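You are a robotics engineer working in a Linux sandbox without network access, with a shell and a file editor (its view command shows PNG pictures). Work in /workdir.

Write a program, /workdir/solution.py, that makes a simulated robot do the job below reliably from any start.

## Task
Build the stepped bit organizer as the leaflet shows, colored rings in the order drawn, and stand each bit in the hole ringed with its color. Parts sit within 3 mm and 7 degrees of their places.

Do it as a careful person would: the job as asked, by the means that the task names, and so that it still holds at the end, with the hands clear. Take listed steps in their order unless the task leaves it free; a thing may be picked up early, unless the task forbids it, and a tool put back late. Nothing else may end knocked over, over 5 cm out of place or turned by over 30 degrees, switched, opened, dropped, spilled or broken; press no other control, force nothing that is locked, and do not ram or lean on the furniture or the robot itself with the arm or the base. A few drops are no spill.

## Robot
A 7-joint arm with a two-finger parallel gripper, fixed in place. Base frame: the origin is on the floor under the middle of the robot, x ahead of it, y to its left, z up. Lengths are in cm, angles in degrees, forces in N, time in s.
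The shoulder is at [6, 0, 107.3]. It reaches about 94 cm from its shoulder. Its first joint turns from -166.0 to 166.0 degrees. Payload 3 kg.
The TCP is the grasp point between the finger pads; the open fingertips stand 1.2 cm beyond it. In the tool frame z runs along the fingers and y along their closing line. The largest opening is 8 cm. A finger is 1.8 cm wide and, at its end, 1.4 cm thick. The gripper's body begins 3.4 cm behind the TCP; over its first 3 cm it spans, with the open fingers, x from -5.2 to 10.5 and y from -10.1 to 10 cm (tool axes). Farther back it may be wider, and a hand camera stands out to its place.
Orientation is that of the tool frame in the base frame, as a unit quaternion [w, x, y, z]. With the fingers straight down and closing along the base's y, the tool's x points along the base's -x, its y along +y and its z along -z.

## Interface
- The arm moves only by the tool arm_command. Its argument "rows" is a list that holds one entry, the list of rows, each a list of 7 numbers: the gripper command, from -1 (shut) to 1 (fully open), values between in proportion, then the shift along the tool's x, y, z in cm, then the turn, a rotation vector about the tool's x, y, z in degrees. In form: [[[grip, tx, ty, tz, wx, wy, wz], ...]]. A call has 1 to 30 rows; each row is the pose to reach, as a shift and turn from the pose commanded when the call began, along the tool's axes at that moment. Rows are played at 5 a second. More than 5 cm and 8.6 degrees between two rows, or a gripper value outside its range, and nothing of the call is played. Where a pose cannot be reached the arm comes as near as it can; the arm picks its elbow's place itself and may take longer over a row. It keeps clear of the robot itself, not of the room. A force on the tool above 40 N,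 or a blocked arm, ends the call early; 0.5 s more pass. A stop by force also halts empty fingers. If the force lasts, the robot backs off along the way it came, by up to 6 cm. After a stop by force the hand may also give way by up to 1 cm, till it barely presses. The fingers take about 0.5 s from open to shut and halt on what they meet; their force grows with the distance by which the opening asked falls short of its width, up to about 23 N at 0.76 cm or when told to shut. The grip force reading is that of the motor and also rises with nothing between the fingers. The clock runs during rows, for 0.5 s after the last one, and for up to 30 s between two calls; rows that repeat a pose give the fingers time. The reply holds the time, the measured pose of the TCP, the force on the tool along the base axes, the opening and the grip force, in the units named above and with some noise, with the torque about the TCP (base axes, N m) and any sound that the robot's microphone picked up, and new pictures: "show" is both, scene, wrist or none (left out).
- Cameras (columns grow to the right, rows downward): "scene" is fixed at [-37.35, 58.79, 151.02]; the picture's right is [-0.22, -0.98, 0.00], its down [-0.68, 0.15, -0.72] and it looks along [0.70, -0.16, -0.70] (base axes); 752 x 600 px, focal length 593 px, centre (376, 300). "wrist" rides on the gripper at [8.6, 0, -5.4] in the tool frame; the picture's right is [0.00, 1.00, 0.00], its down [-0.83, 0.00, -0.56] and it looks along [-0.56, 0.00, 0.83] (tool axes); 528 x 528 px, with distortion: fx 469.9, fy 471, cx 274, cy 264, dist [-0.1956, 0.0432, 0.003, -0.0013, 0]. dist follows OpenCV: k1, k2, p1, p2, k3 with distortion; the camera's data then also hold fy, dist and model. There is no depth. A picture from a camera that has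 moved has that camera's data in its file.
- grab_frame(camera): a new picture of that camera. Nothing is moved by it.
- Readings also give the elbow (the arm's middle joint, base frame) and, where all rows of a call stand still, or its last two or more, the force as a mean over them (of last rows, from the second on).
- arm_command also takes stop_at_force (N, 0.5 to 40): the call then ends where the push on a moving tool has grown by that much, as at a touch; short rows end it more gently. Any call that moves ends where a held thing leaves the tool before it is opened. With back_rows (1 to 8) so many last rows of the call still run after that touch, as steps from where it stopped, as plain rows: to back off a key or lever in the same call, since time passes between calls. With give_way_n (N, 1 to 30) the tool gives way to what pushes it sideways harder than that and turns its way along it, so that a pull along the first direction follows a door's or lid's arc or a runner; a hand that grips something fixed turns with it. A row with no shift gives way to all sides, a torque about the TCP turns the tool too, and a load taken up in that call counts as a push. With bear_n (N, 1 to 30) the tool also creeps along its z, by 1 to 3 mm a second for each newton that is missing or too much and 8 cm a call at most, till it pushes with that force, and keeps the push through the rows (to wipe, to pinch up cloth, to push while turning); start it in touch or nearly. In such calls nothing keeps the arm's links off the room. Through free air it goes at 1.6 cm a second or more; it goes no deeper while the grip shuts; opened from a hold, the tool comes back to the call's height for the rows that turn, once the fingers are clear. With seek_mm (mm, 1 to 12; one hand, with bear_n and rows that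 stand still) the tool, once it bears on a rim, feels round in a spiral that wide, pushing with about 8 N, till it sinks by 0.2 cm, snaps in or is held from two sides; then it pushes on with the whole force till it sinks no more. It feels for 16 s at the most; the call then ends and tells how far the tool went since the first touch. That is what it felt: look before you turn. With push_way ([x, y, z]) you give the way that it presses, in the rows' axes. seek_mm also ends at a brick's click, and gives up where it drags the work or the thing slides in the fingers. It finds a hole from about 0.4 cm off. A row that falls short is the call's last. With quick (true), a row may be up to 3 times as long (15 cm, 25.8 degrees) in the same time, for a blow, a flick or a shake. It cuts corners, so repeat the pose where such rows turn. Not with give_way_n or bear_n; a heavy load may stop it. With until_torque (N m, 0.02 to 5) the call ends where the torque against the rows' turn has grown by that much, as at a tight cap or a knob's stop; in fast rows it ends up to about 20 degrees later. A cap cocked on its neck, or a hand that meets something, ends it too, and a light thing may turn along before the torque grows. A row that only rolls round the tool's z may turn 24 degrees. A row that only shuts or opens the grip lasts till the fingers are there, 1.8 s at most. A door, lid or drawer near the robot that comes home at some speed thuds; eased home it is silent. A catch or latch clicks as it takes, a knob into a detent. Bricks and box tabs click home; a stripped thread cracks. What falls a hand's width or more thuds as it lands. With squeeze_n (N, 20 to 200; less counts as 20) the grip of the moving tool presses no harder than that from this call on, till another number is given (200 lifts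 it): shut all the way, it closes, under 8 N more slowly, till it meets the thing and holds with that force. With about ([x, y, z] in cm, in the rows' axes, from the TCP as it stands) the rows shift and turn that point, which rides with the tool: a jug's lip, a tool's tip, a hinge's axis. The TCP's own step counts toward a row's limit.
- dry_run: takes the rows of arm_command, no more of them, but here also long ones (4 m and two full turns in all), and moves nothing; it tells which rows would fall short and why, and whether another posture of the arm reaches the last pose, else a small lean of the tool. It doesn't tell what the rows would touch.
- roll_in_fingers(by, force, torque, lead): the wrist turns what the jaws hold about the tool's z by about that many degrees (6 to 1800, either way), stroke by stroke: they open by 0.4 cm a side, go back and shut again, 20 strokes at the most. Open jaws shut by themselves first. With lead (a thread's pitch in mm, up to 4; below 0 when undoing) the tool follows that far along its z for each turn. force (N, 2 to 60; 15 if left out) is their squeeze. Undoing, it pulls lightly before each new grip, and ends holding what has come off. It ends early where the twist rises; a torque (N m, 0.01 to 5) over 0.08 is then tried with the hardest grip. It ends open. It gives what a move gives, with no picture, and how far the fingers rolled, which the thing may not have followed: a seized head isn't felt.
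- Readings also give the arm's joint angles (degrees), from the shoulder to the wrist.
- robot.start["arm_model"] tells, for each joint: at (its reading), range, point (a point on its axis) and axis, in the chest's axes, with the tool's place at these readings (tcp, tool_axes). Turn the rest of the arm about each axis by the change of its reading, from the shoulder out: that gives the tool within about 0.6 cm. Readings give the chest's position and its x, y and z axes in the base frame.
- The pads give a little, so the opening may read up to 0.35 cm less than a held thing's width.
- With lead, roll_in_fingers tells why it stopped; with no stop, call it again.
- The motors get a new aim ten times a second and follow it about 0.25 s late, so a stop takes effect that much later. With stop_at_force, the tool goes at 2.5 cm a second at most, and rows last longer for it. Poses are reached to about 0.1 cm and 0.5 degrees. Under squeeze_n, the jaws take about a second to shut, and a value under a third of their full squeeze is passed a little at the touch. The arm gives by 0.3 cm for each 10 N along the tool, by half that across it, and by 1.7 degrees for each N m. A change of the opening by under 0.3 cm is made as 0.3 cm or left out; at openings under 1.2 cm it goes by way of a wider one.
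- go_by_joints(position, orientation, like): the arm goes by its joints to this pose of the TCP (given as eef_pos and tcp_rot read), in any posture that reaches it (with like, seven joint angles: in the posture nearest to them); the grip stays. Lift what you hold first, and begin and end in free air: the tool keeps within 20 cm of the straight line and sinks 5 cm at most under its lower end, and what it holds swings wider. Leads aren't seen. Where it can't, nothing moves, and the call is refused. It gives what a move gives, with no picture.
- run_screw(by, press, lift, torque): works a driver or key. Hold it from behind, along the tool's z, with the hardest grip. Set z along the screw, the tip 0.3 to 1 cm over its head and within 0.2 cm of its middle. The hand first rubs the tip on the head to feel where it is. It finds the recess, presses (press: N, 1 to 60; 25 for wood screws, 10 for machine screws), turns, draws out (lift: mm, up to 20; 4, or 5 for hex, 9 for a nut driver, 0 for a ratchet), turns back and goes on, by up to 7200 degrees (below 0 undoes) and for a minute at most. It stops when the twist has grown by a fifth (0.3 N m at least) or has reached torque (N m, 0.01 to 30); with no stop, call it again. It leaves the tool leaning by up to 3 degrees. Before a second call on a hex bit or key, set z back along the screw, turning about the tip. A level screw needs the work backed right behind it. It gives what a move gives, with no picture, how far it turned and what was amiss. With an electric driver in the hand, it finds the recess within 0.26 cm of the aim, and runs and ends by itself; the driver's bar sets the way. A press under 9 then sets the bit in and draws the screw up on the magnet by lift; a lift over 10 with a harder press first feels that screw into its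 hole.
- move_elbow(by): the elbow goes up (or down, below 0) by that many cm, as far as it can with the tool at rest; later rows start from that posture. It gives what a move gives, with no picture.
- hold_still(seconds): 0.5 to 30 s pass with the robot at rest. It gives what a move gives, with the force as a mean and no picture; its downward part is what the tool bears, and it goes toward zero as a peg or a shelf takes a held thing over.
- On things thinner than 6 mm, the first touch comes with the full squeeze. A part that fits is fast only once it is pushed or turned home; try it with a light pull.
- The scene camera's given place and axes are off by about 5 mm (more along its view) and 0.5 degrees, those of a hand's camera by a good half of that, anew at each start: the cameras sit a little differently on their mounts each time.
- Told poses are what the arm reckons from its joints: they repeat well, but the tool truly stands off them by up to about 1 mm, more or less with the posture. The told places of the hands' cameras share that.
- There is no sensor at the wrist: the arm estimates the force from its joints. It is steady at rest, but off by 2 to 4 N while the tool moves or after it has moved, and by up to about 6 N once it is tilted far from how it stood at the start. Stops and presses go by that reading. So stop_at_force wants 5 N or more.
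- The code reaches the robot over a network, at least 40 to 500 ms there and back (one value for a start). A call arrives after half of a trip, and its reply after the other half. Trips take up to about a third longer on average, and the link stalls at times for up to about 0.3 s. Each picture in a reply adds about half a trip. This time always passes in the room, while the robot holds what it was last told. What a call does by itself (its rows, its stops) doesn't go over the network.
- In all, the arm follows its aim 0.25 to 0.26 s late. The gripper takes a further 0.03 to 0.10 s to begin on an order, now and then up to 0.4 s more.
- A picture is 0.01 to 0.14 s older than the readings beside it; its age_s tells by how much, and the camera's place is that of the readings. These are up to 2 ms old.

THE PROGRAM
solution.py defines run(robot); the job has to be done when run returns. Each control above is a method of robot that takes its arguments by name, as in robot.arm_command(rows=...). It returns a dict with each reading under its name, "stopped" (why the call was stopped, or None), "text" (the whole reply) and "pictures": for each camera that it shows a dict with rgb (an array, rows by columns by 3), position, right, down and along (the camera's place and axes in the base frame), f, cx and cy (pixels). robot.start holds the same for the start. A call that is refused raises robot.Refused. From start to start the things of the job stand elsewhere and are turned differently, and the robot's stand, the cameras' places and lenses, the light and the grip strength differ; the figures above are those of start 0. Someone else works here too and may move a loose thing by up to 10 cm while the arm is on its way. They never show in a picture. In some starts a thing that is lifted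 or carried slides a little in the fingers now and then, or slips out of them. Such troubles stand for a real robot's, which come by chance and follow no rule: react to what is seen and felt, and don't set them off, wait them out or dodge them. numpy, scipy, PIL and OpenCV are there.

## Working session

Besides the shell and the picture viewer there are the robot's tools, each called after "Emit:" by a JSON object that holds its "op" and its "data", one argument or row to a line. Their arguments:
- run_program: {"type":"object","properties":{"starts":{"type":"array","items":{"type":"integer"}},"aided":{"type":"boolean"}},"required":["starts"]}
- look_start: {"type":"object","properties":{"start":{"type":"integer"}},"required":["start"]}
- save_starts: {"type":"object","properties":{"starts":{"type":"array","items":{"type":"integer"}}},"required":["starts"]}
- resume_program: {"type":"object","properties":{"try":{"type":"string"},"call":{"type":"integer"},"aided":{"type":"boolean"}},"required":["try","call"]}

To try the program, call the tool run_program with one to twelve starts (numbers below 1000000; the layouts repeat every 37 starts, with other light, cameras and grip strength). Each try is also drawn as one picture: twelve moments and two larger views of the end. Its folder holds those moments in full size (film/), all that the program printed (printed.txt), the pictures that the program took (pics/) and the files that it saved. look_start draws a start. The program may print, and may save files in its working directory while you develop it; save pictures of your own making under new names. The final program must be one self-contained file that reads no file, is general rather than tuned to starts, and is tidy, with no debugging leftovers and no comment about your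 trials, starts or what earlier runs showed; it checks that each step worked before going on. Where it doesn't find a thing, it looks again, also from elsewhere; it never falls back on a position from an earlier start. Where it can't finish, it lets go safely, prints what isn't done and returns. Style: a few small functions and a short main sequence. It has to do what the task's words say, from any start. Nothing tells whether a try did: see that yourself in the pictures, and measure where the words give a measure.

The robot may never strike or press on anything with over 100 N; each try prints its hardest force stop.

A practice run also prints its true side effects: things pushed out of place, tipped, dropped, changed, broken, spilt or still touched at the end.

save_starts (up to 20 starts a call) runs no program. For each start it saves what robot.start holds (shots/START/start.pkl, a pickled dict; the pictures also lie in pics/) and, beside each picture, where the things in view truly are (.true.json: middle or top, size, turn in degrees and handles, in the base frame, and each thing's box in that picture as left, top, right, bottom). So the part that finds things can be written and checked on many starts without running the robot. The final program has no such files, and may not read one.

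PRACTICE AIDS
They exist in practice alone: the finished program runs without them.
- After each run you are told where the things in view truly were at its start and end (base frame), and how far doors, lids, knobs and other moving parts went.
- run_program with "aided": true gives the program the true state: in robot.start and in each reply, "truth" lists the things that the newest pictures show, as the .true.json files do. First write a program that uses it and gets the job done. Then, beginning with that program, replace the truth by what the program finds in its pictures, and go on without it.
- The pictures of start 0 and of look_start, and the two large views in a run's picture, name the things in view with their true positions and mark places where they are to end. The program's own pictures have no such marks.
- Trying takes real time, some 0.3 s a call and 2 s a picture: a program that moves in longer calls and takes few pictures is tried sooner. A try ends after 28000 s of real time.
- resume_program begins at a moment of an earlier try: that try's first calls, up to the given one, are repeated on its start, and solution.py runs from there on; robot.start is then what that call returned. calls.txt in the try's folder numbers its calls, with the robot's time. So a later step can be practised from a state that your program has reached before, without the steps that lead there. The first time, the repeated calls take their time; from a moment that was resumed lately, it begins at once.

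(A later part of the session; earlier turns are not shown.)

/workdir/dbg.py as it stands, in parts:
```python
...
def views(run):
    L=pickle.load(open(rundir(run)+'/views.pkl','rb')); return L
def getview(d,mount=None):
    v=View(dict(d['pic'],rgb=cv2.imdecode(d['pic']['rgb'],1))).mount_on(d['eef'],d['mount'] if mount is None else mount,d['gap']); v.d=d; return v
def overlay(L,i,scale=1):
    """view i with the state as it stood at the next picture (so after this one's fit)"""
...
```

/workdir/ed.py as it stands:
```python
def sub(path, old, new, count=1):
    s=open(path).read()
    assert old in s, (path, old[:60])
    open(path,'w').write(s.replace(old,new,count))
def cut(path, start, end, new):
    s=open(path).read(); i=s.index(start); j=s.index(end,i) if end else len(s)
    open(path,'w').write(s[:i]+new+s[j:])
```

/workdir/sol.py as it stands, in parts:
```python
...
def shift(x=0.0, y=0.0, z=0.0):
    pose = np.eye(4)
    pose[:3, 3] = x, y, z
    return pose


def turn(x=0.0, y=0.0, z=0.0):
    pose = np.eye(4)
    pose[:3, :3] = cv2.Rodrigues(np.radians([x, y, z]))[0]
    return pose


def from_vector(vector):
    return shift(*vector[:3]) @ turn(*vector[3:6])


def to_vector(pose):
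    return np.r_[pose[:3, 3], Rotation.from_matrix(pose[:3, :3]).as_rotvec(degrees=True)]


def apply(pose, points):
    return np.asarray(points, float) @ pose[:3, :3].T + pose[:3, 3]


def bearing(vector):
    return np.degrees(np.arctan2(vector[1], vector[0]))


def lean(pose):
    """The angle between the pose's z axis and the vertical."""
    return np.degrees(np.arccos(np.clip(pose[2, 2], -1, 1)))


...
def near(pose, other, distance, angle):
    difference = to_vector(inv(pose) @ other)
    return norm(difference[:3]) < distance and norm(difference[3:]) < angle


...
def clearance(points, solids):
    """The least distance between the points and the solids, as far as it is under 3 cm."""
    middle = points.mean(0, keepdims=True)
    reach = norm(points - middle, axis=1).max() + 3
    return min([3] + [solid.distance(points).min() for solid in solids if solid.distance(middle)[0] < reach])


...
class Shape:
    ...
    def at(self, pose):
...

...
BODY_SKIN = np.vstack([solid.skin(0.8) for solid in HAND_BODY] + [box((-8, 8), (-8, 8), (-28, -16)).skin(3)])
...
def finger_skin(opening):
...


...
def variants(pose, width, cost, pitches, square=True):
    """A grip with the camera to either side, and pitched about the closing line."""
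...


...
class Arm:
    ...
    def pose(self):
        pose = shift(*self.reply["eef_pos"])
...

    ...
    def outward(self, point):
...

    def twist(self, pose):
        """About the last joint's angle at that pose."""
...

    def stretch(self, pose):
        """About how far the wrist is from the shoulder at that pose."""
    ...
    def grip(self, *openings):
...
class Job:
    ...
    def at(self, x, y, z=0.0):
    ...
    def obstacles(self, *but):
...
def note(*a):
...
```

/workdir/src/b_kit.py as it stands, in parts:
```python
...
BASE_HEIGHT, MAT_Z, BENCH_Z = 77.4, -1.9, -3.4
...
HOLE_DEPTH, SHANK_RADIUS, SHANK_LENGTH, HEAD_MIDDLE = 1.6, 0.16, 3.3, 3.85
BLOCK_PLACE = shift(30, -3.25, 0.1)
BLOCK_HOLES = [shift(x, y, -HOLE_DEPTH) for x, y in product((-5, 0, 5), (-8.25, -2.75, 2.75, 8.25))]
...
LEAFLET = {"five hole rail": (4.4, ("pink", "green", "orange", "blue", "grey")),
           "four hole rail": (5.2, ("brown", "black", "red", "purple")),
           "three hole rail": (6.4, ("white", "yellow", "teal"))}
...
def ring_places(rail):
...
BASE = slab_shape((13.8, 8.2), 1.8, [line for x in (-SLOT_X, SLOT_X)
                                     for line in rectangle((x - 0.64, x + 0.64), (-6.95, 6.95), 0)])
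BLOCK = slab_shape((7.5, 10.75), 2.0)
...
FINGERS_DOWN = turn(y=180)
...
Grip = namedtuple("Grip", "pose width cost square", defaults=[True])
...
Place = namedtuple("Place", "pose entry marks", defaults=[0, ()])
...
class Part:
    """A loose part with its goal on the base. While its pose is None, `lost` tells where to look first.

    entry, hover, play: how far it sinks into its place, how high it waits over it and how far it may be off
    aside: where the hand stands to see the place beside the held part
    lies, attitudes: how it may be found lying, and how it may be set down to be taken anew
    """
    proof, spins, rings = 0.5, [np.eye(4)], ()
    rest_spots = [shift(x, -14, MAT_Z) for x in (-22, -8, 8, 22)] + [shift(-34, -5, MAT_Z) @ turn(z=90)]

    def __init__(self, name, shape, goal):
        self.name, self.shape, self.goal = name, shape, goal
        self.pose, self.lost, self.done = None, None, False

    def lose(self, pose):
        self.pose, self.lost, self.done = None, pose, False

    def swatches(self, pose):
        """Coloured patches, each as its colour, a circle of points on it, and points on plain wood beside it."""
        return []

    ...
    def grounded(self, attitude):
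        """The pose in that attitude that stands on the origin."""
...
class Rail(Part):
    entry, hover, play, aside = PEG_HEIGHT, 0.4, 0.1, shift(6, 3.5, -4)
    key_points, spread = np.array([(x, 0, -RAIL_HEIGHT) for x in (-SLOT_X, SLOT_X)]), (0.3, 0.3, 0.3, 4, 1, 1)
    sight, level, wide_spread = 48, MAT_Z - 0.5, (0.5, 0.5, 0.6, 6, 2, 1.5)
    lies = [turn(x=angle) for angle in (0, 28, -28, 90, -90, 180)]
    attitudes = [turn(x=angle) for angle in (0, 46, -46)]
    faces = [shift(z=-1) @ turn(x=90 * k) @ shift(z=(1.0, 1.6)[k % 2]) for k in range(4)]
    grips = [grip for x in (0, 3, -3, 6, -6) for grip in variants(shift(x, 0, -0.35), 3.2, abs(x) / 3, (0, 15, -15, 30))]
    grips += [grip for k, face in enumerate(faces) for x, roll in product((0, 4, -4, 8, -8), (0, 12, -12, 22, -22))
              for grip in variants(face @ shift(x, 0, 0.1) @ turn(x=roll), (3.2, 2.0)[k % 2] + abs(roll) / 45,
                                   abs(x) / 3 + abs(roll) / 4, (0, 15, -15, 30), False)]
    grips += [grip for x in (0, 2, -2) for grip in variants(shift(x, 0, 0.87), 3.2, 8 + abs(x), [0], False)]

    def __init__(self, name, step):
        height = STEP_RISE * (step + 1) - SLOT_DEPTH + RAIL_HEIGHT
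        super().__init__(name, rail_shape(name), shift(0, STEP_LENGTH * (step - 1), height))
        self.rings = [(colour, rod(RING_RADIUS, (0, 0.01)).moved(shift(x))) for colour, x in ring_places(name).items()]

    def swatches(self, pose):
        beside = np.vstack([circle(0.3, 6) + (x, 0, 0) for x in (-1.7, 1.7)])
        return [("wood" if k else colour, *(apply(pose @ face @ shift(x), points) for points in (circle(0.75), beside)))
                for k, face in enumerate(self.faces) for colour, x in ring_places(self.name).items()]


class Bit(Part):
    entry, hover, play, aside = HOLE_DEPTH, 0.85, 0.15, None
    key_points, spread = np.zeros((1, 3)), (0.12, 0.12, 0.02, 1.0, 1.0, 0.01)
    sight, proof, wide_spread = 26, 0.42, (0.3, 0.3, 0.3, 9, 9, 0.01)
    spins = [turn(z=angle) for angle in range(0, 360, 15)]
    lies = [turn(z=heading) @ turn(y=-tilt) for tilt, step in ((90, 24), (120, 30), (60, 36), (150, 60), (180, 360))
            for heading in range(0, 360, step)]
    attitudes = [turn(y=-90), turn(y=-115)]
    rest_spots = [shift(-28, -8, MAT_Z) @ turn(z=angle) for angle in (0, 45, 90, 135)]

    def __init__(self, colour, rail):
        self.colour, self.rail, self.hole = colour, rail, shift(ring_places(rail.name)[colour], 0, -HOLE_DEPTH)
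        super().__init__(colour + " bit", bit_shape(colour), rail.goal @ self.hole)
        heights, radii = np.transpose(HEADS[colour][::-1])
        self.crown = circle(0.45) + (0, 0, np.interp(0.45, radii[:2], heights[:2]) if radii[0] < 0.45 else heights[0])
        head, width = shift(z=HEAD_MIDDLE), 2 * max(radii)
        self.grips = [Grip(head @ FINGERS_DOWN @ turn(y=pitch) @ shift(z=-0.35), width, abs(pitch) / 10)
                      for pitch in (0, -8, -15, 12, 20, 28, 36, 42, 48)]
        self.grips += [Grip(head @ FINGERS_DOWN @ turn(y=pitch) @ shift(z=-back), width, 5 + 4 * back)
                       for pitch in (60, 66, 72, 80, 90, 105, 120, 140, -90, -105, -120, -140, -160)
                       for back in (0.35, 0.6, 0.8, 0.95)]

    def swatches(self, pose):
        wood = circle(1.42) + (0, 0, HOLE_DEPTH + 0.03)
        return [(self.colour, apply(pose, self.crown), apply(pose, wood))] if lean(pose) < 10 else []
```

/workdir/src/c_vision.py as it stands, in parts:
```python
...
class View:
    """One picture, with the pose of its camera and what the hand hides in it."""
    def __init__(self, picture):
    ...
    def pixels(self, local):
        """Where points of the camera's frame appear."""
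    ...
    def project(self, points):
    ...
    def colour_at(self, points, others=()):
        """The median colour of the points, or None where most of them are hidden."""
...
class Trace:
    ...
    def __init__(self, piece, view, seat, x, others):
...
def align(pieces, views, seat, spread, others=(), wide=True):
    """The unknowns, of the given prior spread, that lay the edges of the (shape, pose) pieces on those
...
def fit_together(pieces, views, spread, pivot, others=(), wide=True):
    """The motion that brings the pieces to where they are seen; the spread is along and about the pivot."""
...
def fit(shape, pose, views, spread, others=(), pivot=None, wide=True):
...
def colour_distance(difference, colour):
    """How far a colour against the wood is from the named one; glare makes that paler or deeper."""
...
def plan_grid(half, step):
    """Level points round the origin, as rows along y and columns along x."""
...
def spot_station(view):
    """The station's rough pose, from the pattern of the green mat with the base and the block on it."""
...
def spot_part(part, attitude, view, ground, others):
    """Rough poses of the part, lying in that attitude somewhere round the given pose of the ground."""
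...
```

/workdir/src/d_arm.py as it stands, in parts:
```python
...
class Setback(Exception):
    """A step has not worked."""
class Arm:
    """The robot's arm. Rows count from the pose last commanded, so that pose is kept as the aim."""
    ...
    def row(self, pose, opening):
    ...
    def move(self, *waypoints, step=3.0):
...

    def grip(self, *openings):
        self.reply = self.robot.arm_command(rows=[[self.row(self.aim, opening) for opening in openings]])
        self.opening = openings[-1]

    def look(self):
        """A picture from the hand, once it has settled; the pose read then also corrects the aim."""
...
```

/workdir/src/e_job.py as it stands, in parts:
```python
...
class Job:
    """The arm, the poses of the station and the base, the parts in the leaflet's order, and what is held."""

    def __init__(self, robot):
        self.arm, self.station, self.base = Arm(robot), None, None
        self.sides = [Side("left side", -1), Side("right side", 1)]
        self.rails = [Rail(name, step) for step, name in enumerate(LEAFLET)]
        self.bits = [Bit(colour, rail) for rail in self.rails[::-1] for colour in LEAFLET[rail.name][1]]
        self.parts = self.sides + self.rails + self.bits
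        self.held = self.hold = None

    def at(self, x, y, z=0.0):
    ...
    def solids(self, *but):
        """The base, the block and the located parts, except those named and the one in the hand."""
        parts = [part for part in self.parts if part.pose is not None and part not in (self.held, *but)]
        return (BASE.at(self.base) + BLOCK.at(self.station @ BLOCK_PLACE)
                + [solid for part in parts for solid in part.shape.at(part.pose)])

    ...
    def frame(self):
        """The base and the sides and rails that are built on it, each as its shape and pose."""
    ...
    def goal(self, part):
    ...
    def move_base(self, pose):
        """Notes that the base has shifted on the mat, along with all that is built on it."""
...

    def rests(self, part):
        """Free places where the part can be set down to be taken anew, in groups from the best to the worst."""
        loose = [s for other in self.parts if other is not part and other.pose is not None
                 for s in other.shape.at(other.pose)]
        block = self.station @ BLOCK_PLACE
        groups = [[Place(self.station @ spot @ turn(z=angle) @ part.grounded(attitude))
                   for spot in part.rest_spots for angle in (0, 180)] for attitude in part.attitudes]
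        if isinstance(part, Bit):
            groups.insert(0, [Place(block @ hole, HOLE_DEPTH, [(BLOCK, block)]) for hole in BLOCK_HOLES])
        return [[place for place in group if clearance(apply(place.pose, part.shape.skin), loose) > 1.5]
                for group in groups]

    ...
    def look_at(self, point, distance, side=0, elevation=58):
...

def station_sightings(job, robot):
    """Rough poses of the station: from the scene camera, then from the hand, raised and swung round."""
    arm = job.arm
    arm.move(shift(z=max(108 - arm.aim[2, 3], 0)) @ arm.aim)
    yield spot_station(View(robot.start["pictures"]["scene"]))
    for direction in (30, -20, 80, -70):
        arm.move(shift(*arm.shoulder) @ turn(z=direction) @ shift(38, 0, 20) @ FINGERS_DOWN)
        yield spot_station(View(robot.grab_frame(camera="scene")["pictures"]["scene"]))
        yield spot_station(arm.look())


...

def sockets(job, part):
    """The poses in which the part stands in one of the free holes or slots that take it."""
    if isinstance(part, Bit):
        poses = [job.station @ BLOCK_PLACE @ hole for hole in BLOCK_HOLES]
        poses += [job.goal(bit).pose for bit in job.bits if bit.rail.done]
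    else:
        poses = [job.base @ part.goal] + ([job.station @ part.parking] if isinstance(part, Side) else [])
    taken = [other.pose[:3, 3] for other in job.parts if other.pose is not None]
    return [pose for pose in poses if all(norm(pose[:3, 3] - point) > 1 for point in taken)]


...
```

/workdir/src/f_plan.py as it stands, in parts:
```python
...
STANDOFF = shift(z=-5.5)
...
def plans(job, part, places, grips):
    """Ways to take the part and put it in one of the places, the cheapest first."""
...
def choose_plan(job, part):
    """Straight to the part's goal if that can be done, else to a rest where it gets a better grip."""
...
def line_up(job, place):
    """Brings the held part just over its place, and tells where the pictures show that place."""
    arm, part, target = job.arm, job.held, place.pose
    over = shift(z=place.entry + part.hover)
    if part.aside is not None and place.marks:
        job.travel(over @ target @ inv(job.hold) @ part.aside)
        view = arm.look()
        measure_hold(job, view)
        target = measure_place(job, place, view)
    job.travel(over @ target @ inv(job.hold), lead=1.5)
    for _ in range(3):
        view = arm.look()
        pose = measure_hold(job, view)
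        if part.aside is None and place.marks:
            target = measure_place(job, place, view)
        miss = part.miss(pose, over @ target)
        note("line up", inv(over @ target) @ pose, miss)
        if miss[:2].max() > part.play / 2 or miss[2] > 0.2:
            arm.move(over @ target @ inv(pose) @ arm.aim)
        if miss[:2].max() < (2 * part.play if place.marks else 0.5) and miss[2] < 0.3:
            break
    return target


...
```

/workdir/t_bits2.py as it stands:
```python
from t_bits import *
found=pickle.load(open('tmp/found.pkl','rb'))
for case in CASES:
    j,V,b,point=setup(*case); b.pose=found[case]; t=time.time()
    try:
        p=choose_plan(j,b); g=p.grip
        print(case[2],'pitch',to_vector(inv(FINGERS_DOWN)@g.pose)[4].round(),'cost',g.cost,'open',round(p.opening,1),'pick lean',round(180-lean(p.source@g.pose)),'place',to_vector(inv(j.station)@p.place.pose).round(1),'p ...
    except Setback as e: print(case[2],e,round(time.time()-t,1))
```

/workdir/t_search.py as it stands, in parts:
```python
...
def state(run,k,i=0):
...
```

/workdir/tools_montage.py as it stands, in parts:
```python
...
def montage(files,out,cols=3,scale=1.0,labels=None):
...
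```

```bash
cd /workdir; python - <<'E'
from ed import *
cut('src/b_kit.py','''        self.grips += [Grip(head @''','''    def swatches(self, pose):
        wood''','''        self.grips += [Grip(head @ FINGERS_DOWN @ turn(y=pitch) @ turn(z=skew) @ shift(z=-back), width + abs(skew) / 60,
                            5 + 4 * back + abs(skew) / 8, 0 < pitch < 75 and not skew)
                       for pitch in (60, 66, 72, 90, 105, 120, 140, -75, -90, -105, -120, -140, -160)
                       for skew in (0, 20, -20, 40, -40) for back in (0.35, 0.6, 0.8, 0.95)]

''')
sub('src/b_kit.py','''    attitudes = [turn(y=-90), turn(y=-115)]
    rest_spots = [shift(-28, -8, MAT_Z) @ turn(z=angle) for angle in (0, 45, 90, 135)]''','''    attitudes = [turn(y=-90), turn(y=-115)]
    rest_spots = [shift(x, -6, MAT_Z) @ turn(z=105) for x in (-27, -34)]''')
sub('src/b_kit.py','''    rest_spots = [shift(x, -14, MAT_Z) for x in (-22, -8, 8, 22)] + [shift(-34, -5, MAT_Z) @ turn(z=90)]''',
'''    rest_spots = [shift(x, y, MAT_Z) @ turn(z=angle + flip) for flip in (0, 180)
                  for x, y, angle in ((-34, -5, 90), (-22, -14, 0), (-8, -14, 0), (8, -14, 0), (22, -14, 0))]''')
sub('src/e_job.py','''[[Place(self.station @ spot @ turn(z=angle) @ part.grounded(attitude))
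                   for spot in part.rest_spots for angle in (0, 180)] for attitude in part.attitudes]''','''[[Place(self.station @ spot @ part.grounded(attitude)) for spot in part.rest_spots]
                  for attitude in part.attitudes]''')
sub('src/b_kit.py','HOLE_DEPTH, 0.85, 0.15, None','HOLE_DEPTH, 0.85, 0.15, shift(2, 0, -6)')
sub('src/f_plan.py','''    if part.aside is not None and place.marks:''','''    in_sight = isinstance(part, Bit) and lean(target @ inv(job.hold)) > 128
    if place.marks and not in_sight:''')
sub('src/f_plan.py','if part.aside is None and place.marks:','if place.marks and in_sight:')
E
./build.sh; cat >> t_bits2.py <<'E'
    else:
        for _ in range(2):
            if near(p.place.pose,j.goal(b).pose,0.1,400): break
            b.pose=p.place.pose; t=time.time(); p=choose_plan(j,b); g=p.grip
            print('   then pitch',to_vector(inv(FINGERS_DOWN)@g.pose)[4].round(),'cost',g.cost,'pick lean',round(180-lean(p.source@g.pose)),'place',to_vector(inv(j.station)@p.place.pose).round(1),'put lean',round(180-lean(p.place.pose@g.pose)),round(time.time()-t,1))
E
python t_bits2.py; cat > tmp/b.py <<'E'
import sys; sys.path.insert(0,'/workdir')
from t_search import *
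j,L=state('runs/019_start9',31,9)
for p in j.sides+j.rails[:1]: p.done=True
p=j.rails[1]; j.arm.aim=getview(L[31]).hand
for rests in j.rests(p):
    for plan in islice(plans(j,p,rests,p.grips),6):
        h=plan.source@plan.grip.pose
        print(to_vector(plan.grip.pose).round(0),round(plan.grip.cost,1),plan.opening,round(j.arm.stretch(h),1),round(j.arm.stretch(h@STANDOFF),1),round(j.arm.stretch(shift(z=4)@h),1),round(j.arm.twist(h)),to_vector(inv(j.station)@plan.place.pose).round(0))
    print()
print(sorted([(round(j.arm.stretch(p.pose@g.pose),1),round(j.arm.twist(p.pose@g.pose)),to_vector(g.pose).round(0).tolist()) for g in p.grips if (p.pose@g.pose)[2,2]<-0.3])[:8])
E
python tmp/b.py
```

```text
white pitch 90.0 cost 6.4 open 3.4 pick lean 0 place [-27.6  -3.8  -0.9  80.2 -61.5  80.2] put lean 0 13.5
   then pitch 72.0 cost 7.4 pick lean 18 place [  -6.4    4.4    6.4   -0.    -0.  -134.1] put lean 72 0.4
teal no grip reaches it 64.8
brown pitch -105.0 cost 8.8 open 2.9 pick lean 15 place [-27.6  -3.6  -1.2  58.1  75.7 -58.1] put lean 15 1.7
   then pitch 66.0 cost 8.8 pick lean 24 place [  -7.8   -0.3    4.    -0.    -0.  -164.3] put lean 66 0.7
black pitch -90.0 cost 8.2 open 2.7 pick lean 2 place [-27.6  -3.7  -1.3  58.1  75.7 -58.1] put lean 0 5.1
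   then pitch 66.0 cost 8.8 pick lean 24 place [  -2.6   -0.2    4.    -0.    -0.  -119.3] put lean 66 1.4
green pitch -90.0 cost 8.2 open 2.7 pick lean 1 place [-27.7  -3.5  -1.3  58.1  75.7 -58.1] put lean 0 6.3
   then pitch 66.0 cost 8.8 pick lean 24 place [  -4.4   -4.7    1.6   -0.    -0.  -104.5] put lean 66 1.9
grey pitch -90.0 cost 7.4 open 3.0 pick lean 1 place [-27.6  -3.7  -1.1  58.1  75.7 -58.1] put lean 0 7.1
   then pitch 66.0 cost 8.8 pick lean 24 place [  8.8  -4.7   1.6  -0.   -0.  -29.5] put lean 66 1.1
pink pitch 86.0 cost 13.8 open 2.7 pick lean 17 place [-27.7  -3.3  -1.1  80.2 -61.5  80.2] put lean 0 11.2
   then pitch 66.0 cost 8.8 pick lean 24 place [  -8.8   -4.6    1.6    0.     0.  -149.9] put lean 66 1.0



[(np.float64(64.6), -79, [8.0, -2.0, -1.0, -112.0, -0.0, -0.0]), (np.float64(64.6), 101, [8.0, -2.0, -1.0, 0.0, 149.0, 101.0]), (np.float64(65.3), -79, [8.0, -2.0, -1.0, -111.0, 10.0, -15.0]), (np.float64(65.3), 101, [8.0, -2.0, -1.0, 12.0, 139.0, 93.0]), (np.float64(65.4), 101, [8.0, -2.0, -1.0, 23.0, -127.0, -86.0]), (np.float64(65.9), -79, [8.0, -2.0, -1.0, -111.0, -10.0, 15.0]), (np.float64(65.9), 101, [8.0, -2.0, -1.0, 12.0, -139.0, -93.0]), (np.float64(66.1), -76, [4.0, -2.0, -1.0, -112.0, -0.0, -0.0])]
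```

```bash
cd /workdir; cat > tmp/b.py <<'E'
import sys; sys.path.insert(0,'/workdir')
from t_search import *
j,L=state('runs/019_start9',31,9)
for p in j.sides+j.rails[:1]: p.done=True
p=j.rails[1]; j.arm.aim=getview(L[31]).hand; ob=j.obstacles(p)
print(to_vector(p.pose), j.arm.outward(p.pose[:3,3]))
for x in (8,10,11.5):
  for roll in (0,-12,-22,-30):
    out=[]
    for g in variants(shift(x,0,0.1)@turn(x=roll),3.2+abs(roll)/45,0,(0,15,-15,30,-30)):
        h=p.pose@g.pose
        if -196<j.arm.twist(h)<106: out.append((round(j.arm.stretch(h),1),round(j.arm.twist(h)),round(clearance(apply(h,BODY_SKIN),ob+p.shape.at(p.pose)),1),round(clearance(apply(h,finger_skin(g.width+.8)),ob),1)))
    print(x,roll,[tuple(map(float,o)) for o in sorted(out)[:3]])
E
python tmp/b.py
```

```text
[ 22.702  84.517  76.9    -1.217  -3.777 -36.382] 78.82643359554383
8 0 [(72.6, -70.0, 0.9, 0.6), (73.6, -70.0, 2.9, 0.7), (75.3, -70.0, 3.0, 0.8)]
8 -12 [(76.0, -69.0, 0.8, -0.1), (77.5, -69.0, 2.6, -0.0), (79.3, -69.0, 3.0, 0.1)]
8 -22 [(79.0, -68.0, 0.5, -0.7), (80.9, -68.0, 1.5, -0.6), (83.0, -68.0, 1.9, -0.4)]
8 -30 [(81.5, -68.0, -0.3, -0.7), (83.7, -68.0, 0.4, -0.7), (85.9, -68.0, 0.6, -0.7)]
10 0 [(72.1, -71.0, 0.2, 0.7), (73.0, -71.0, 2.8, 0.8), (74.6, -71.0, 3.0, 0.9)]
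10 -12 [(75.5, -70.0, -0.0, 0.0), (76.9, -70.0, 2.5, 0.1), (78.7, -70.0, 3.0, 0.2)]
10 -22 [(78.6, -69.0, -0.0, -0.5), (80.4, -69.0, 1.8, -0.4), (82.3, -69.0, 1.9, -0.4)]
10 -30 [(81.1, -69.0, -0.2, -0.7), (83.2, -69.0, 0.6, -0.7), (85.3, -69.0, 0.6, -0.7)]
11.5 0 [(71.7, -72.0, -0.0, 0.8), (72.6, -72.0, 2.8, 0.9), (74.1, -72.0, 3.0, 1.0)]
11.5 -12 [(75.2, -71.0, -0.3, 0.1), (76.5, -71.0, 2.4, 0.2), (78.2, -71.0, 3.0, 0.3)]
11.5 -22 [(78.3, -70.0, -0.5, -0.4), (80.0, -70.0, 2.0, -0.3), (81.8, -70.0, 2.0, -0.2)]
11.5 -30 [(80.8, -70.0, -0.6, -0.7), (82.9, -70.0, 0.7, -0.7), (84.8, -70.0, 0.7, -0.7)]
```

```bash
cd /workdir; for r in 019_start7 019_start22 019_start30 019_start32 019_start8 014_start5 013_start5; do echo $r; grep -m1 "locate four" runs/$r/notes.txt | cut -c1-120;  grep -m1 -A2 "take four" runs/$r/notes.txt | cut -c1-150; done; python - <<'E'
import sys; sys.path.insert(0,'/workdir')
from t_search import *
ims=[]
for r in ('019_start7','019_start22','019_start30','019_start32'):
    L=views('runs/'+r); k=[int(l.split()[1][1:]) for l in open('runs/'+r+'/notes.txt') if 'take four' in l][0]
    ims+=[overlay(L,k),overlay(L,k+1)]
montage(ims,'/workdir/tmp/m.png',4,0.7)
E
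```

```text
019_start7
47s v8 locate four hole rail 0.93 [-44.49   0.39  -0.81  22.62 -27.02 -97.72]
170s v27 take four hole rail [ -44.57    0.39   -0.72 -106.47  127.75  -21.6 ] 4.87 3.00 [-34.   -5.    0.1   0.    0.  -90. ]
180s v28 hold [-0.07  0.07  0.09 -7.15  0.12 -0.08] 0.94 3.19
185s v29 hold [-0.   -0.    0.   -0.04  0.   -0.01] 0.95 3.19
019_start22
50s v8 locate four hole rail 0.91 [-40.78  -0.47  -0.04 -10.98 -14.48  75.08]
170s v27 take four hole rail [ -40.72   -0.48   -0.33 -101.4   130.92  -15.48] 4.60 0.00 [ 0.04  0.01  5.6   0.   -0.   -0.01]
180s v28 hold [-0.02  0.05  0.02 -0.14 -0.07  0.08] 0.89 3.17
187s v29 hold [ 0.    0.   -0.   -0.01 -0.01 -0.02] 0.94 3.17
019_start30
48s v8 locate four hole rail 0.96 [-42.34   5.31  -0.31 -10.44  -7.85 103.61]
162s v27 take four hole rail [ -40.85   -0.55   -0.29 -134.98  105.54  -15.19] 4.60 2.00 [ 0.01  0.01  5.6   0.   -0.   -0.01]
172s v28 hold [ 0.01  0.03 -0.03  0.12  0.38  0.06] 0.87 3.16
180s v29 hold [ 0.    0.   -0.    0.02 -0.06 -0.02] 0.98 3.16
019_start32
51s v8 locate four hole rail 0.80 [-43.84   3.66  -1.81  70.57 -68.49 -67.7 ]
181s v28 take four hole rail [ -42.86    3.69   -0.01 -129.    125.17   -0.38] 3.40 0.00 [  8.   -13.28   0.64  -0.    70.33 165.69]
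191s v29 hold [-0.   -0.02  0.01  0.03 -0.26  0.09] 0.80 1.92
202s v30 hold [-0.    0.    0.01  0.    0.05 -0.02] 0.93 1.92
019_start8
46s v8 locate four hole rail 0.85 [-42.6   -3.54  -1.41  -1.05   1.21 -88.69]
163s v27 take four hole rail [ -42.6    -3.58   -0.47  128.66 -125.83   -0.18] 4.60 8.00 [-34.   -5.    0.1   0.   -0.  -90. ]
173s v28 hold [-0.1  -0.01 -0.    0.03  0.13  0.19] 0.94 3.11
177s v29 hold [-0.   -0.    0.    0.02 -0.   -0.  ] 0.95 3.11
014_start5
43s v8 locate four hole rail 0.90 [-42.28   2.1   -0.74  23.14 -23.   -87.51]
167s v27 take four hole rail [ -42.33   -1.86   -0.74 -117.89  117.57  -18.22] 4.87 4.33 [  8.  -14.    0.1   0.   -0.  180. ]
176s v28 hold [-0.03  0.17 -0.01 -3.08  0.1   0.38] 0.91 3.25
185s v29 hold [-0.   -0.    0.01 -0.25  0.08 -0.07] 0.97 3.25
013_start5
```

View /workdir/tmp/m.png

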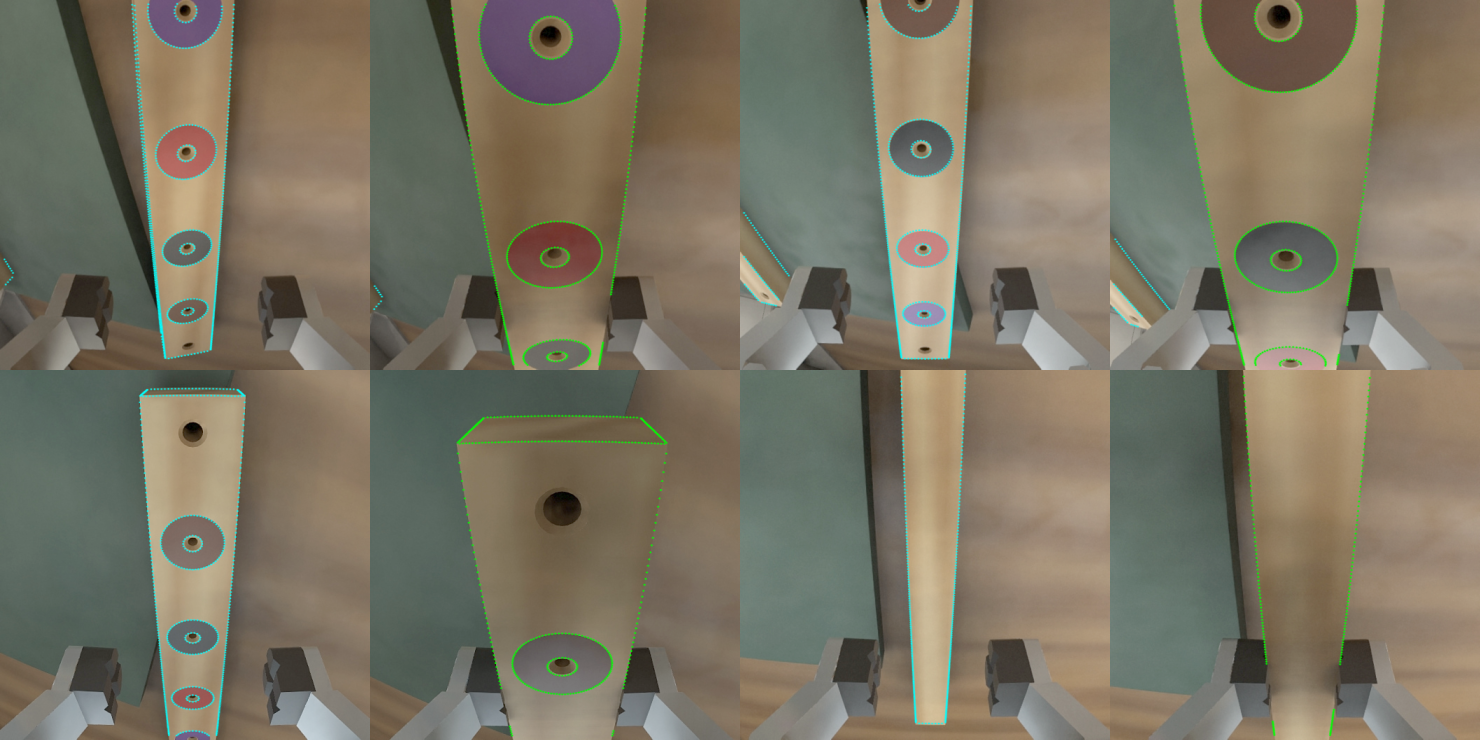

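```bash
cd /workdir; ls tmp | head -50; ls runs | head -20; ls runs/001*/ runs/001*/pics 2>/dev/null | head -40
```

```text
a.py
b.py
cols.pkl
found.pkl
g.pkl
g.py
g2.pkl
g3.pkl
h1.txt
h2.txt
m.png
m2.png
src_v1
t1.py
t2.py
t3.py
t4.py
t5.py
t6.py
t7.py
t8.py
t9.py
002_start1
005_start0
006_start0
007_start0
008_start0
009_start0
010_start0
011_start0
012_start1
013_start16
013_start2
013_start3
013_start5
014_start10
014_start2
014_start20
014_start3
014_start32
014_start5
015_start21
```

```bash
cd /workdir; ls runs/002_start1 runs/002_start1/pics pics; python - <<'E'
import cv2,glob
from tools_montage import montage
fs=sorted(glob.glob('runs/002_start1/pics/*wrist.png')); print(fs)
if fs: montage([cv2.imread(f) for f in fs[:12]],'tmp/m.png',4,0.7,labels=[f[-13:-10] for f in fs[:12]])
E
```

```text
pics:

runs/002_start1:
pics

runs/002_start1/pics:
000_scene.json
000_scene.png
000_wrist.json
000_wrist.png
['runs/002_start1/pics/000_wrist.png']
```

View /workdir/tmp/m.png

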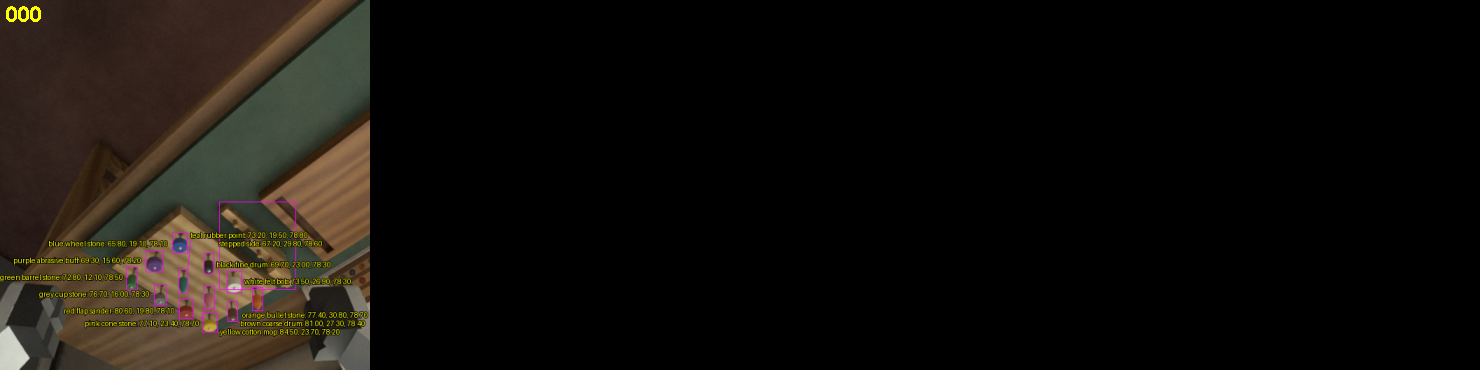

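```bash
cd /workdir; ls -d runs/00*; grep -n -i "leaf" explore1.py | head -5; python - <<'E'
import cv2,glob
from tools_montage import montage
fs=sorted(glob.glob('runs/005_start0/pics/*wrist.png')); print(len(fs))
montage([cv2.imread(f) for f in fs[:24]],'tmp/m.png',8,0.33,labels=[f[-13:-10] for f in fs[:24]])
E
```

```text
runs/002_start1
runs/005_start0
runs/006_start0
runs/007_start0
runs/008_start0
runs/009_start0
20
```

View /workdir/tmp/m.png

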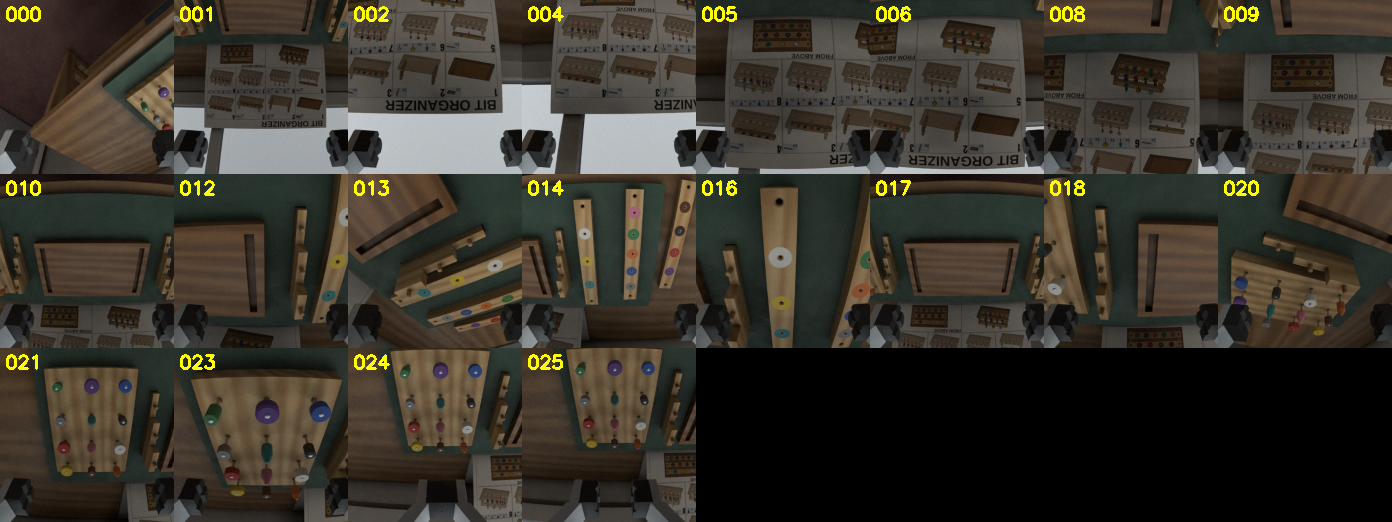

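```bash
cd /workdir; python - <<'E'
import cv2,numpy as np
from tools_montage import montage
ims=[cv2.rotate(cv2.imread(f'runs/005_start0/pics/{k}_wrist.png'),cv2.ROTATE_180) for k in ('006','005')]
ims=[cv2.resize((255*np.clip(i/110.,0,1)).astype('uint8'),None,fx=1.5,fy=1.5,interpolation=cv2.INTER_CUBIC) for i in ims]
montage(ims,'tmp/m.png',2,1)
E
```

```text
(no output)
```

View /workdir/tmp/m.png

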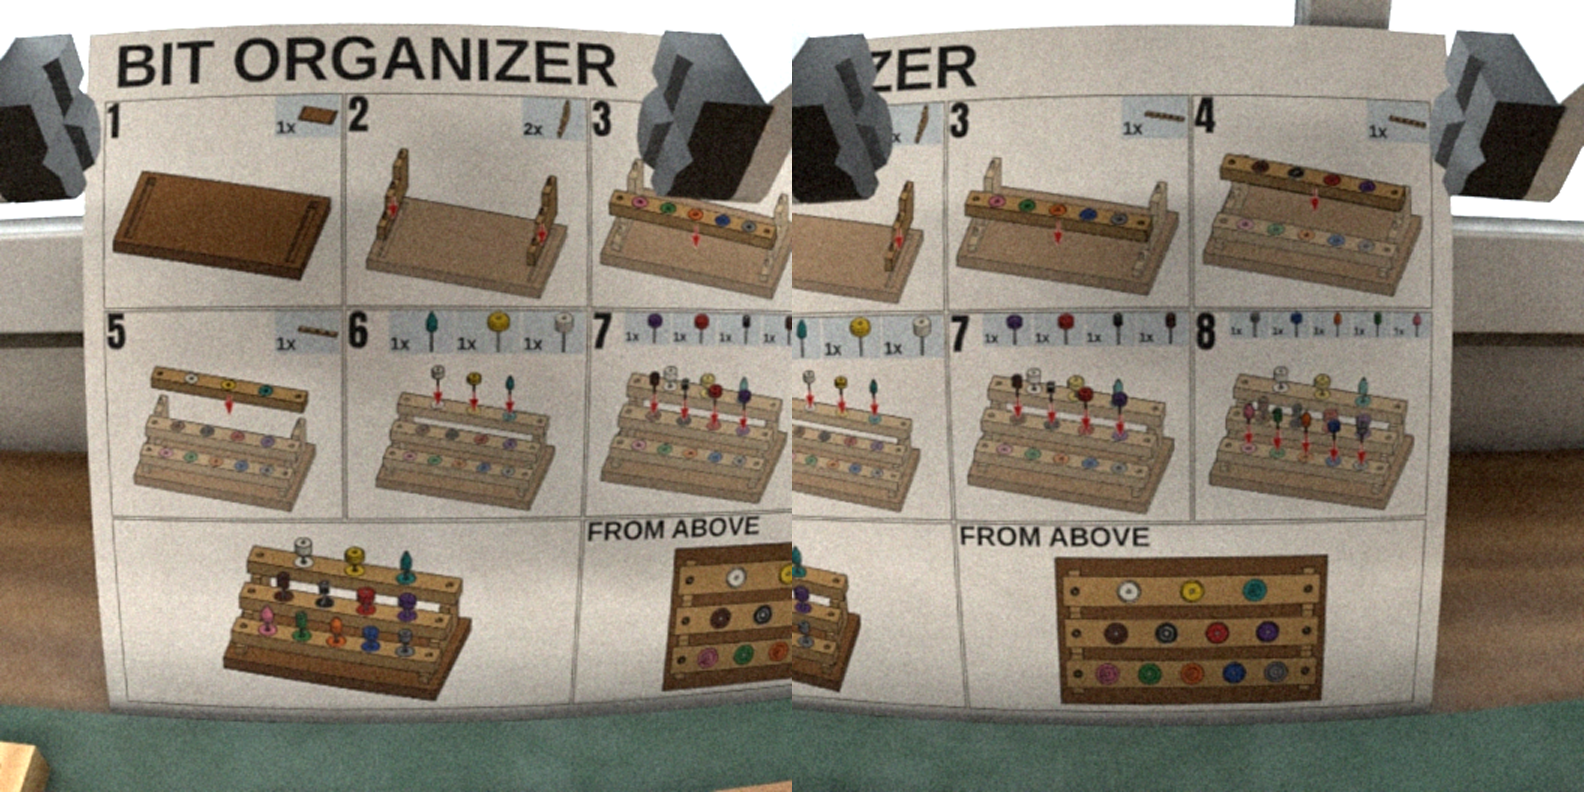

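```bash
cd /workdir; cp -r src tmp/src_v2; python - <<'E'
from ed import *
# ---- rails: shallower slanted grips
sub('src/b_kit.py','''    grips += [grip for k, face in enumerate(faces) for x, roll in product((0, 4, -4, 8, -8), (0, 12, -12, 22, -22))
              for grip in variants(face @ shift(x, 0, 0.1) @ turn(x=roll), (3.2, 2.0)[k % 2] + abs(roll) / 45,
                                   abs(x) / 3 + abs(roll) / 4, (0, 15, -15, 30), False)]
    grips += [grip for x in (0, 2, -2) for grip in variants(shift(x, 0, 0.87), 3.2, 8 + abs(x), [0], False)]
''','''    grips += [grip for (k, face), x, (roll, z) in product(enumerate(faces), (0, 4, -4, 8, -8), slants)
              for grip in variants(face @ shift(x, 0, z) @ turn(x=roll), (3.2, 2.0)[k % 2] + abs(roll) / 45,
                                   abs(x) / 3 + abs(roll) / 4 + 9 * z, (0, 15, -15, 30), False)]
''')
sub('src/b_kit.py','''    grips = [grip for x in (0, 3, -3, 6, -6)''','''    slants = [*product((0, 12, -12, 22, -22), (0.1, 0.5)), (0, 0.87)]
    grips = [grip for x in (0, 3, -3, 6, -6)''')
# ---- arm
sub('src/d_arm.py','''    def grip(self, *openings):
        self.reply = self.robot.arm_command(rows=[[self.row(self.aim, opening) for opening in openings]])
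        self.opening = openings[-1]
''','''    def grip(self, *openings, **options):
        self.reply = self.robot.arm_command(rows=[[self.row(self.aim, opening) for opening in openings]], **options)
        self.opening = openings[-1]
        if options or self.reply["stopped"]:
            self.aim = self.pose
''')
# ---- job
sub('src/e_job.py','''        self.arm, self.station, self.base = Arm(robot), None, None
''','''        self.arm = Arm(robot)
        self.station = self.base = self.block = self.held = self.hold = None
''')
sub('src/e_job.py','''        self.bits = [Bit(colour, rail) for rail in self.rails[::-1] for colour in LEAFLET[rail.name][1]]
        self.parts = self.sides + self.rails + self.bits
        self.held = self.hold = None
''','''        rows = [[Bit(colour, rail) for colour in ring_places(rail.name)] for rail in self.rails[::-1]]
        self.steps = [self.sides, *([rail] for rail in self.rails), *rows]
        self.bits, self.parts = sum(rows, []), sum(self.steps, [])

    def set_station(self, pose):
        self.station, self.base, self.block = pose, pose, pose @ BLOCK_PLACE
        for side in self.sides:
            side.pose = pose @ side.parking
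''')
sub('src/e_job.py','"""The arm, the poses of the station and the base, the parts in the leaflet\'s order, and what is held."""','"""The arm, the poses of the station, the base and the block, the leaflet\'s steps, and what is held."""')
sub('src/e_job.py','BLOCK.at(self.station @ BLOCK_PLACE)','BLOCK.at(self.block)')
sub('src/e_job.py','''        block = self.station @ BLOCK_PLACE
        groups''','''        groups''')
sub('src/e_job.py','''[Place(block @ hole, HOLE_DEPTH, [(BLOCK, block)]) for hole in BLOCK_HOLES]''','''[Place(self.block @ hole, HOLE_DEPTH, [(BLOCK, self.block)]) for hole in BLOCK_HOLES]''')
sub('src/e_job.py','''    def rests(self, part):''','''    def move_block(self, pose):
        """Notes that the block has shifted on the mat, along with the bits in it."""
        for bit in self.in_block():
            bit.pose = pose @ inv(self.block) @ bit.pose
        self.block = pose

    def in_block(self):
        block = BLOCK.at(self.block)
        return [bit for bit in self.bits if bit.pose is not None and clearance(bit.pose[None, :3, 3], block) < 0]

    def rests(self, part):''')
cut('src/e_job.py','def station_sightings','def sockets','''def station_sightings(arm):
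    """Rough poses of the station: from the scene camera, then from the hand, raised and swung round."""
    arm.move(shift(z=max(108 - arm.aim[2, 3], 0)) @ arm.aim)
    yield spot_station(View(arm.robot.start["pictures"]["scene"]))
    for direction in (30, -20, 80, -70):
        arm.move(shift(*arm.shoulder) @ turn(z=direction) @ shift(38, 0, 20) @ FINGERS_DOWN)
        yield spot_station(View(arm.robot.grab_frame(camera="scene")["pictures"]["scene"]))
        yield spot_station(arm.look())


def find_station(job):
    """Locates the station by its base, and gives the view that has confirmed it."""
    for rough in station_sightings(job.arm):
        if rough is not None:
            job.set_station(rough)
            view = job.look_at(job.at(0, -2), 44)
            pose, support = fit(BASE, rough, [view], (1.5, 1.5, 0.4, 0.3, 0.3, 1.5))
            if support > 0.6:
                job.set_station(pose)
                return view
    raise Setback("the base is not found")


def calibrate(job, overview):
    """Finds the hand camera's true mount along with the base's pose, from views all round the base."""
    views = [overview] + [job.look_at(job.at(x, 0), distance, side)
                          for x, distance, side in ((6, 27, 85), (10, 21, 0), (-6, 27, -85), (-10, 21, 0))]
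    station, mount = job.station, job.arm.mount
    pieces, others = [(BASE, station)], [solid for side in job.sides for solid in side.shape.at(side.pose)]
    corners = apply(station, [(x, y, 0) for x in (-10, 10) for y in (-7, 7)])
    motions = [fit_together(pieces, [view], (0.6, 0.6, 0.5, 0.4, 0.4, 0.5), station, others)[0] for view in views]
    seen = np.array([view.project(apply(motion, corners)) for view, motion in zip(views, motions)])
    level = shift(*station[:2, 3], BASE_HEIGHT) @ turn(z=bearing(station[:, 0]))
    spread = np.array([1, 1, 0.04, 0.02, 0.02, 1, 0.4, 0.4, 0.5, 0.4, 0.4, 0.4])

    def seat(view, x):
        return inv(view.hand @ mount @ from_vector(x[6:])) @ level @ from_vector(x[:6]) @ inv(station)

    def misses(x):
        return np.r_[np.ravel([view.pixels(apply(seat(view, x), corners)) for view in views] - seen), x / spread]

    x = least_squares(misses, np.zeros(12), loss="soft_l1").x
    change, support = align(pieces, views, lambda view, change: seat(view, x + change), spread / 2, others, False)
    note("calibrate", x + change, support)
    if support < 0.6:
        raise Setback("the hand camera could not be calibrated")
    job.set_station(level @ from_vector((x + change)[:6]))
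    job.arm.mount = mount @ from_vector((x + change)[6:])


def track(pieces, views, others):
    """Where the first of the pieces, a slab, now stands on the mat; the other pieces go with it."""
    (slab, pose), spread = pieces[0], (0.4, 0.4, 0.01, 0.01, 0.01, 1.5)
    motion, support = fit_together(pieces, views, spread, pose, others)
    if support < 0.6:
        ground = shift(*pose[:2, 3], BASE_HEIGHT + MAT_Z)
        for guess in [guess for view in views for guess in spot_part(Part("slab", slab), np.eye(4), view, ground, [])]:
            jump = shift(*guess[:2, 3], pose[2, 3]) @ turn(z=bearing(guess[:, 0])) @ inv(pose)
            change, better = fit_together([(shape, jump @ p) for shape, p in pieces], views, spread, guess)
            if better > support + 0.1 and near(pose, guess, 15, 60):
                motion, support = change @ jump, better
    note("track", inv(pose) @ motion @ pose, support)
    if support < 0.4:
        raise Setback("the base or the block is not found")
    return motion @ pose


def survey_block(job):
    """Measures the block; the heads' colours tell which hole holds each of the bits not yet seen."""
    views = [job.look_at(apply(job.block, (0, 0, 2)), 34, side, 66) for side in (0, 50)]
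    job.move_block(track([(BLOCK, job.block)], views, job.solids()[2:]))
    bits = [bit for bit in job.bits if bit.pose is None and bit.lost is None and bit is not job.held]
    holes = sockets(job, job.bits[0])[:len(BLOCK_HOLES)]
    woods = [view.colour_at(apply(job.block, plan_grid((7, 10), 1).reshape(-1, 3))) for view in views]
    distances = np.zeros((len(bits), len(holes)))
    for (view, wood), (i, bit), (k, hole) in product(zip(views, woods), enumerate(bits), enumerate(holes)):
        head = view.colour_at(apply(hole, bit.crown))
        distances[i, k] += 0.5 if head is None or wood is None else colour_distance(head - wood, bit.colour) / 2
    for i, k in zip(*linear_sum_assignment(distances ** 2)):
        note("bit", bits[i].colour, k, distances[i, k])
        if distances[i, k] < 0.8:
            bits[i].pose = holes[k]


def survey_base(job):
    """Measures the base with what is built on it, and gives the views."""
    views = [job.look_at(apply(job.base, (0, 0, 4)), 36, side, 62) for side in (-35, 35)]
    bits = [solid for bit in job.bits if bit.done for solid in bit.shape.at(bit.pose)]
    job.move_base(track(job.frame(), views, bits + [s for shape, pose in job.frame() for s in shape.at(pose)]))
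    return views


''')
sub('src/e_job.py','''poses = [job.station @ BLOCK_PLACE @ hole for hole in BLOCK_HOLES]''','''poses = [job.block @ hole for hole in BLOCK_HOLES]''')
sub('src/b_kit.py','def __init__(self, name, shape, goal):','def __init__(self, name, shape, goal=None):')
E
grep -n "others" src/c_vision.py | head -30
```

```text
38:    def shows(self, points, others=(), margin=0.05):
41:        for solid in [*others, *self.fingers]:
59:    def colour_at(self, points, others=()):
61:        shown = self.shows(points, others, margin=-0.02)
94:    def __init__(self, piece, view, seat, x, others):
98:        shown = view.shows(apply(view.pose @ local, points), others)
130:def align(pieces, views, seat, spread, others=(), wide=True):
137:                  if len((trace := Trace(piece, view, seat, x, others)).pixels)]
153:def fit_together(pieces, views, spread, pivot, others=(), wide=True):
157:                       spread, others, wide)
161:def fit(shape, pose, views, spread, others=(), pivot=None, wide=True):
162:    motion, support = fit_together([(shape, pose)], views, spread, pose if pivot is None else pivot, others, wide)
172:def colours_agree(part, pose, views, others):
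174:    scores, solids = [], part.shape.at(pose) + others
177:        patch, wood = view.colour_at(patch, others), view.colour_at(wood, solids)
192:def match(view, image, middle, radius, step, pattern, angles, others=()):
196:    hidden = ~view.shows(points.reshape(-1, 3), others).reshape(points.shape[:2])
227:def spot_part(part, attitude, view, ground, others):
244:                      np.arange(0, 360, 75 / max(size)), others):
250:def spot_heads(colour, views, point, mat, others):
257:        shown = mat[view.shows(mat, others)]
264:        if all(norm(head - other) > 2 for other in heads) and 0.3 < clearance(head[None], others) < 1.6:
269:def confirm(part, guess, views, spread, others):
271:    pose, support = fit(part.shape, guess, views, spread, others, guess @ shift(*part.shape.skin.mean(0)))
272:    return support * colours_agree(part, pose, views, others), pose
```

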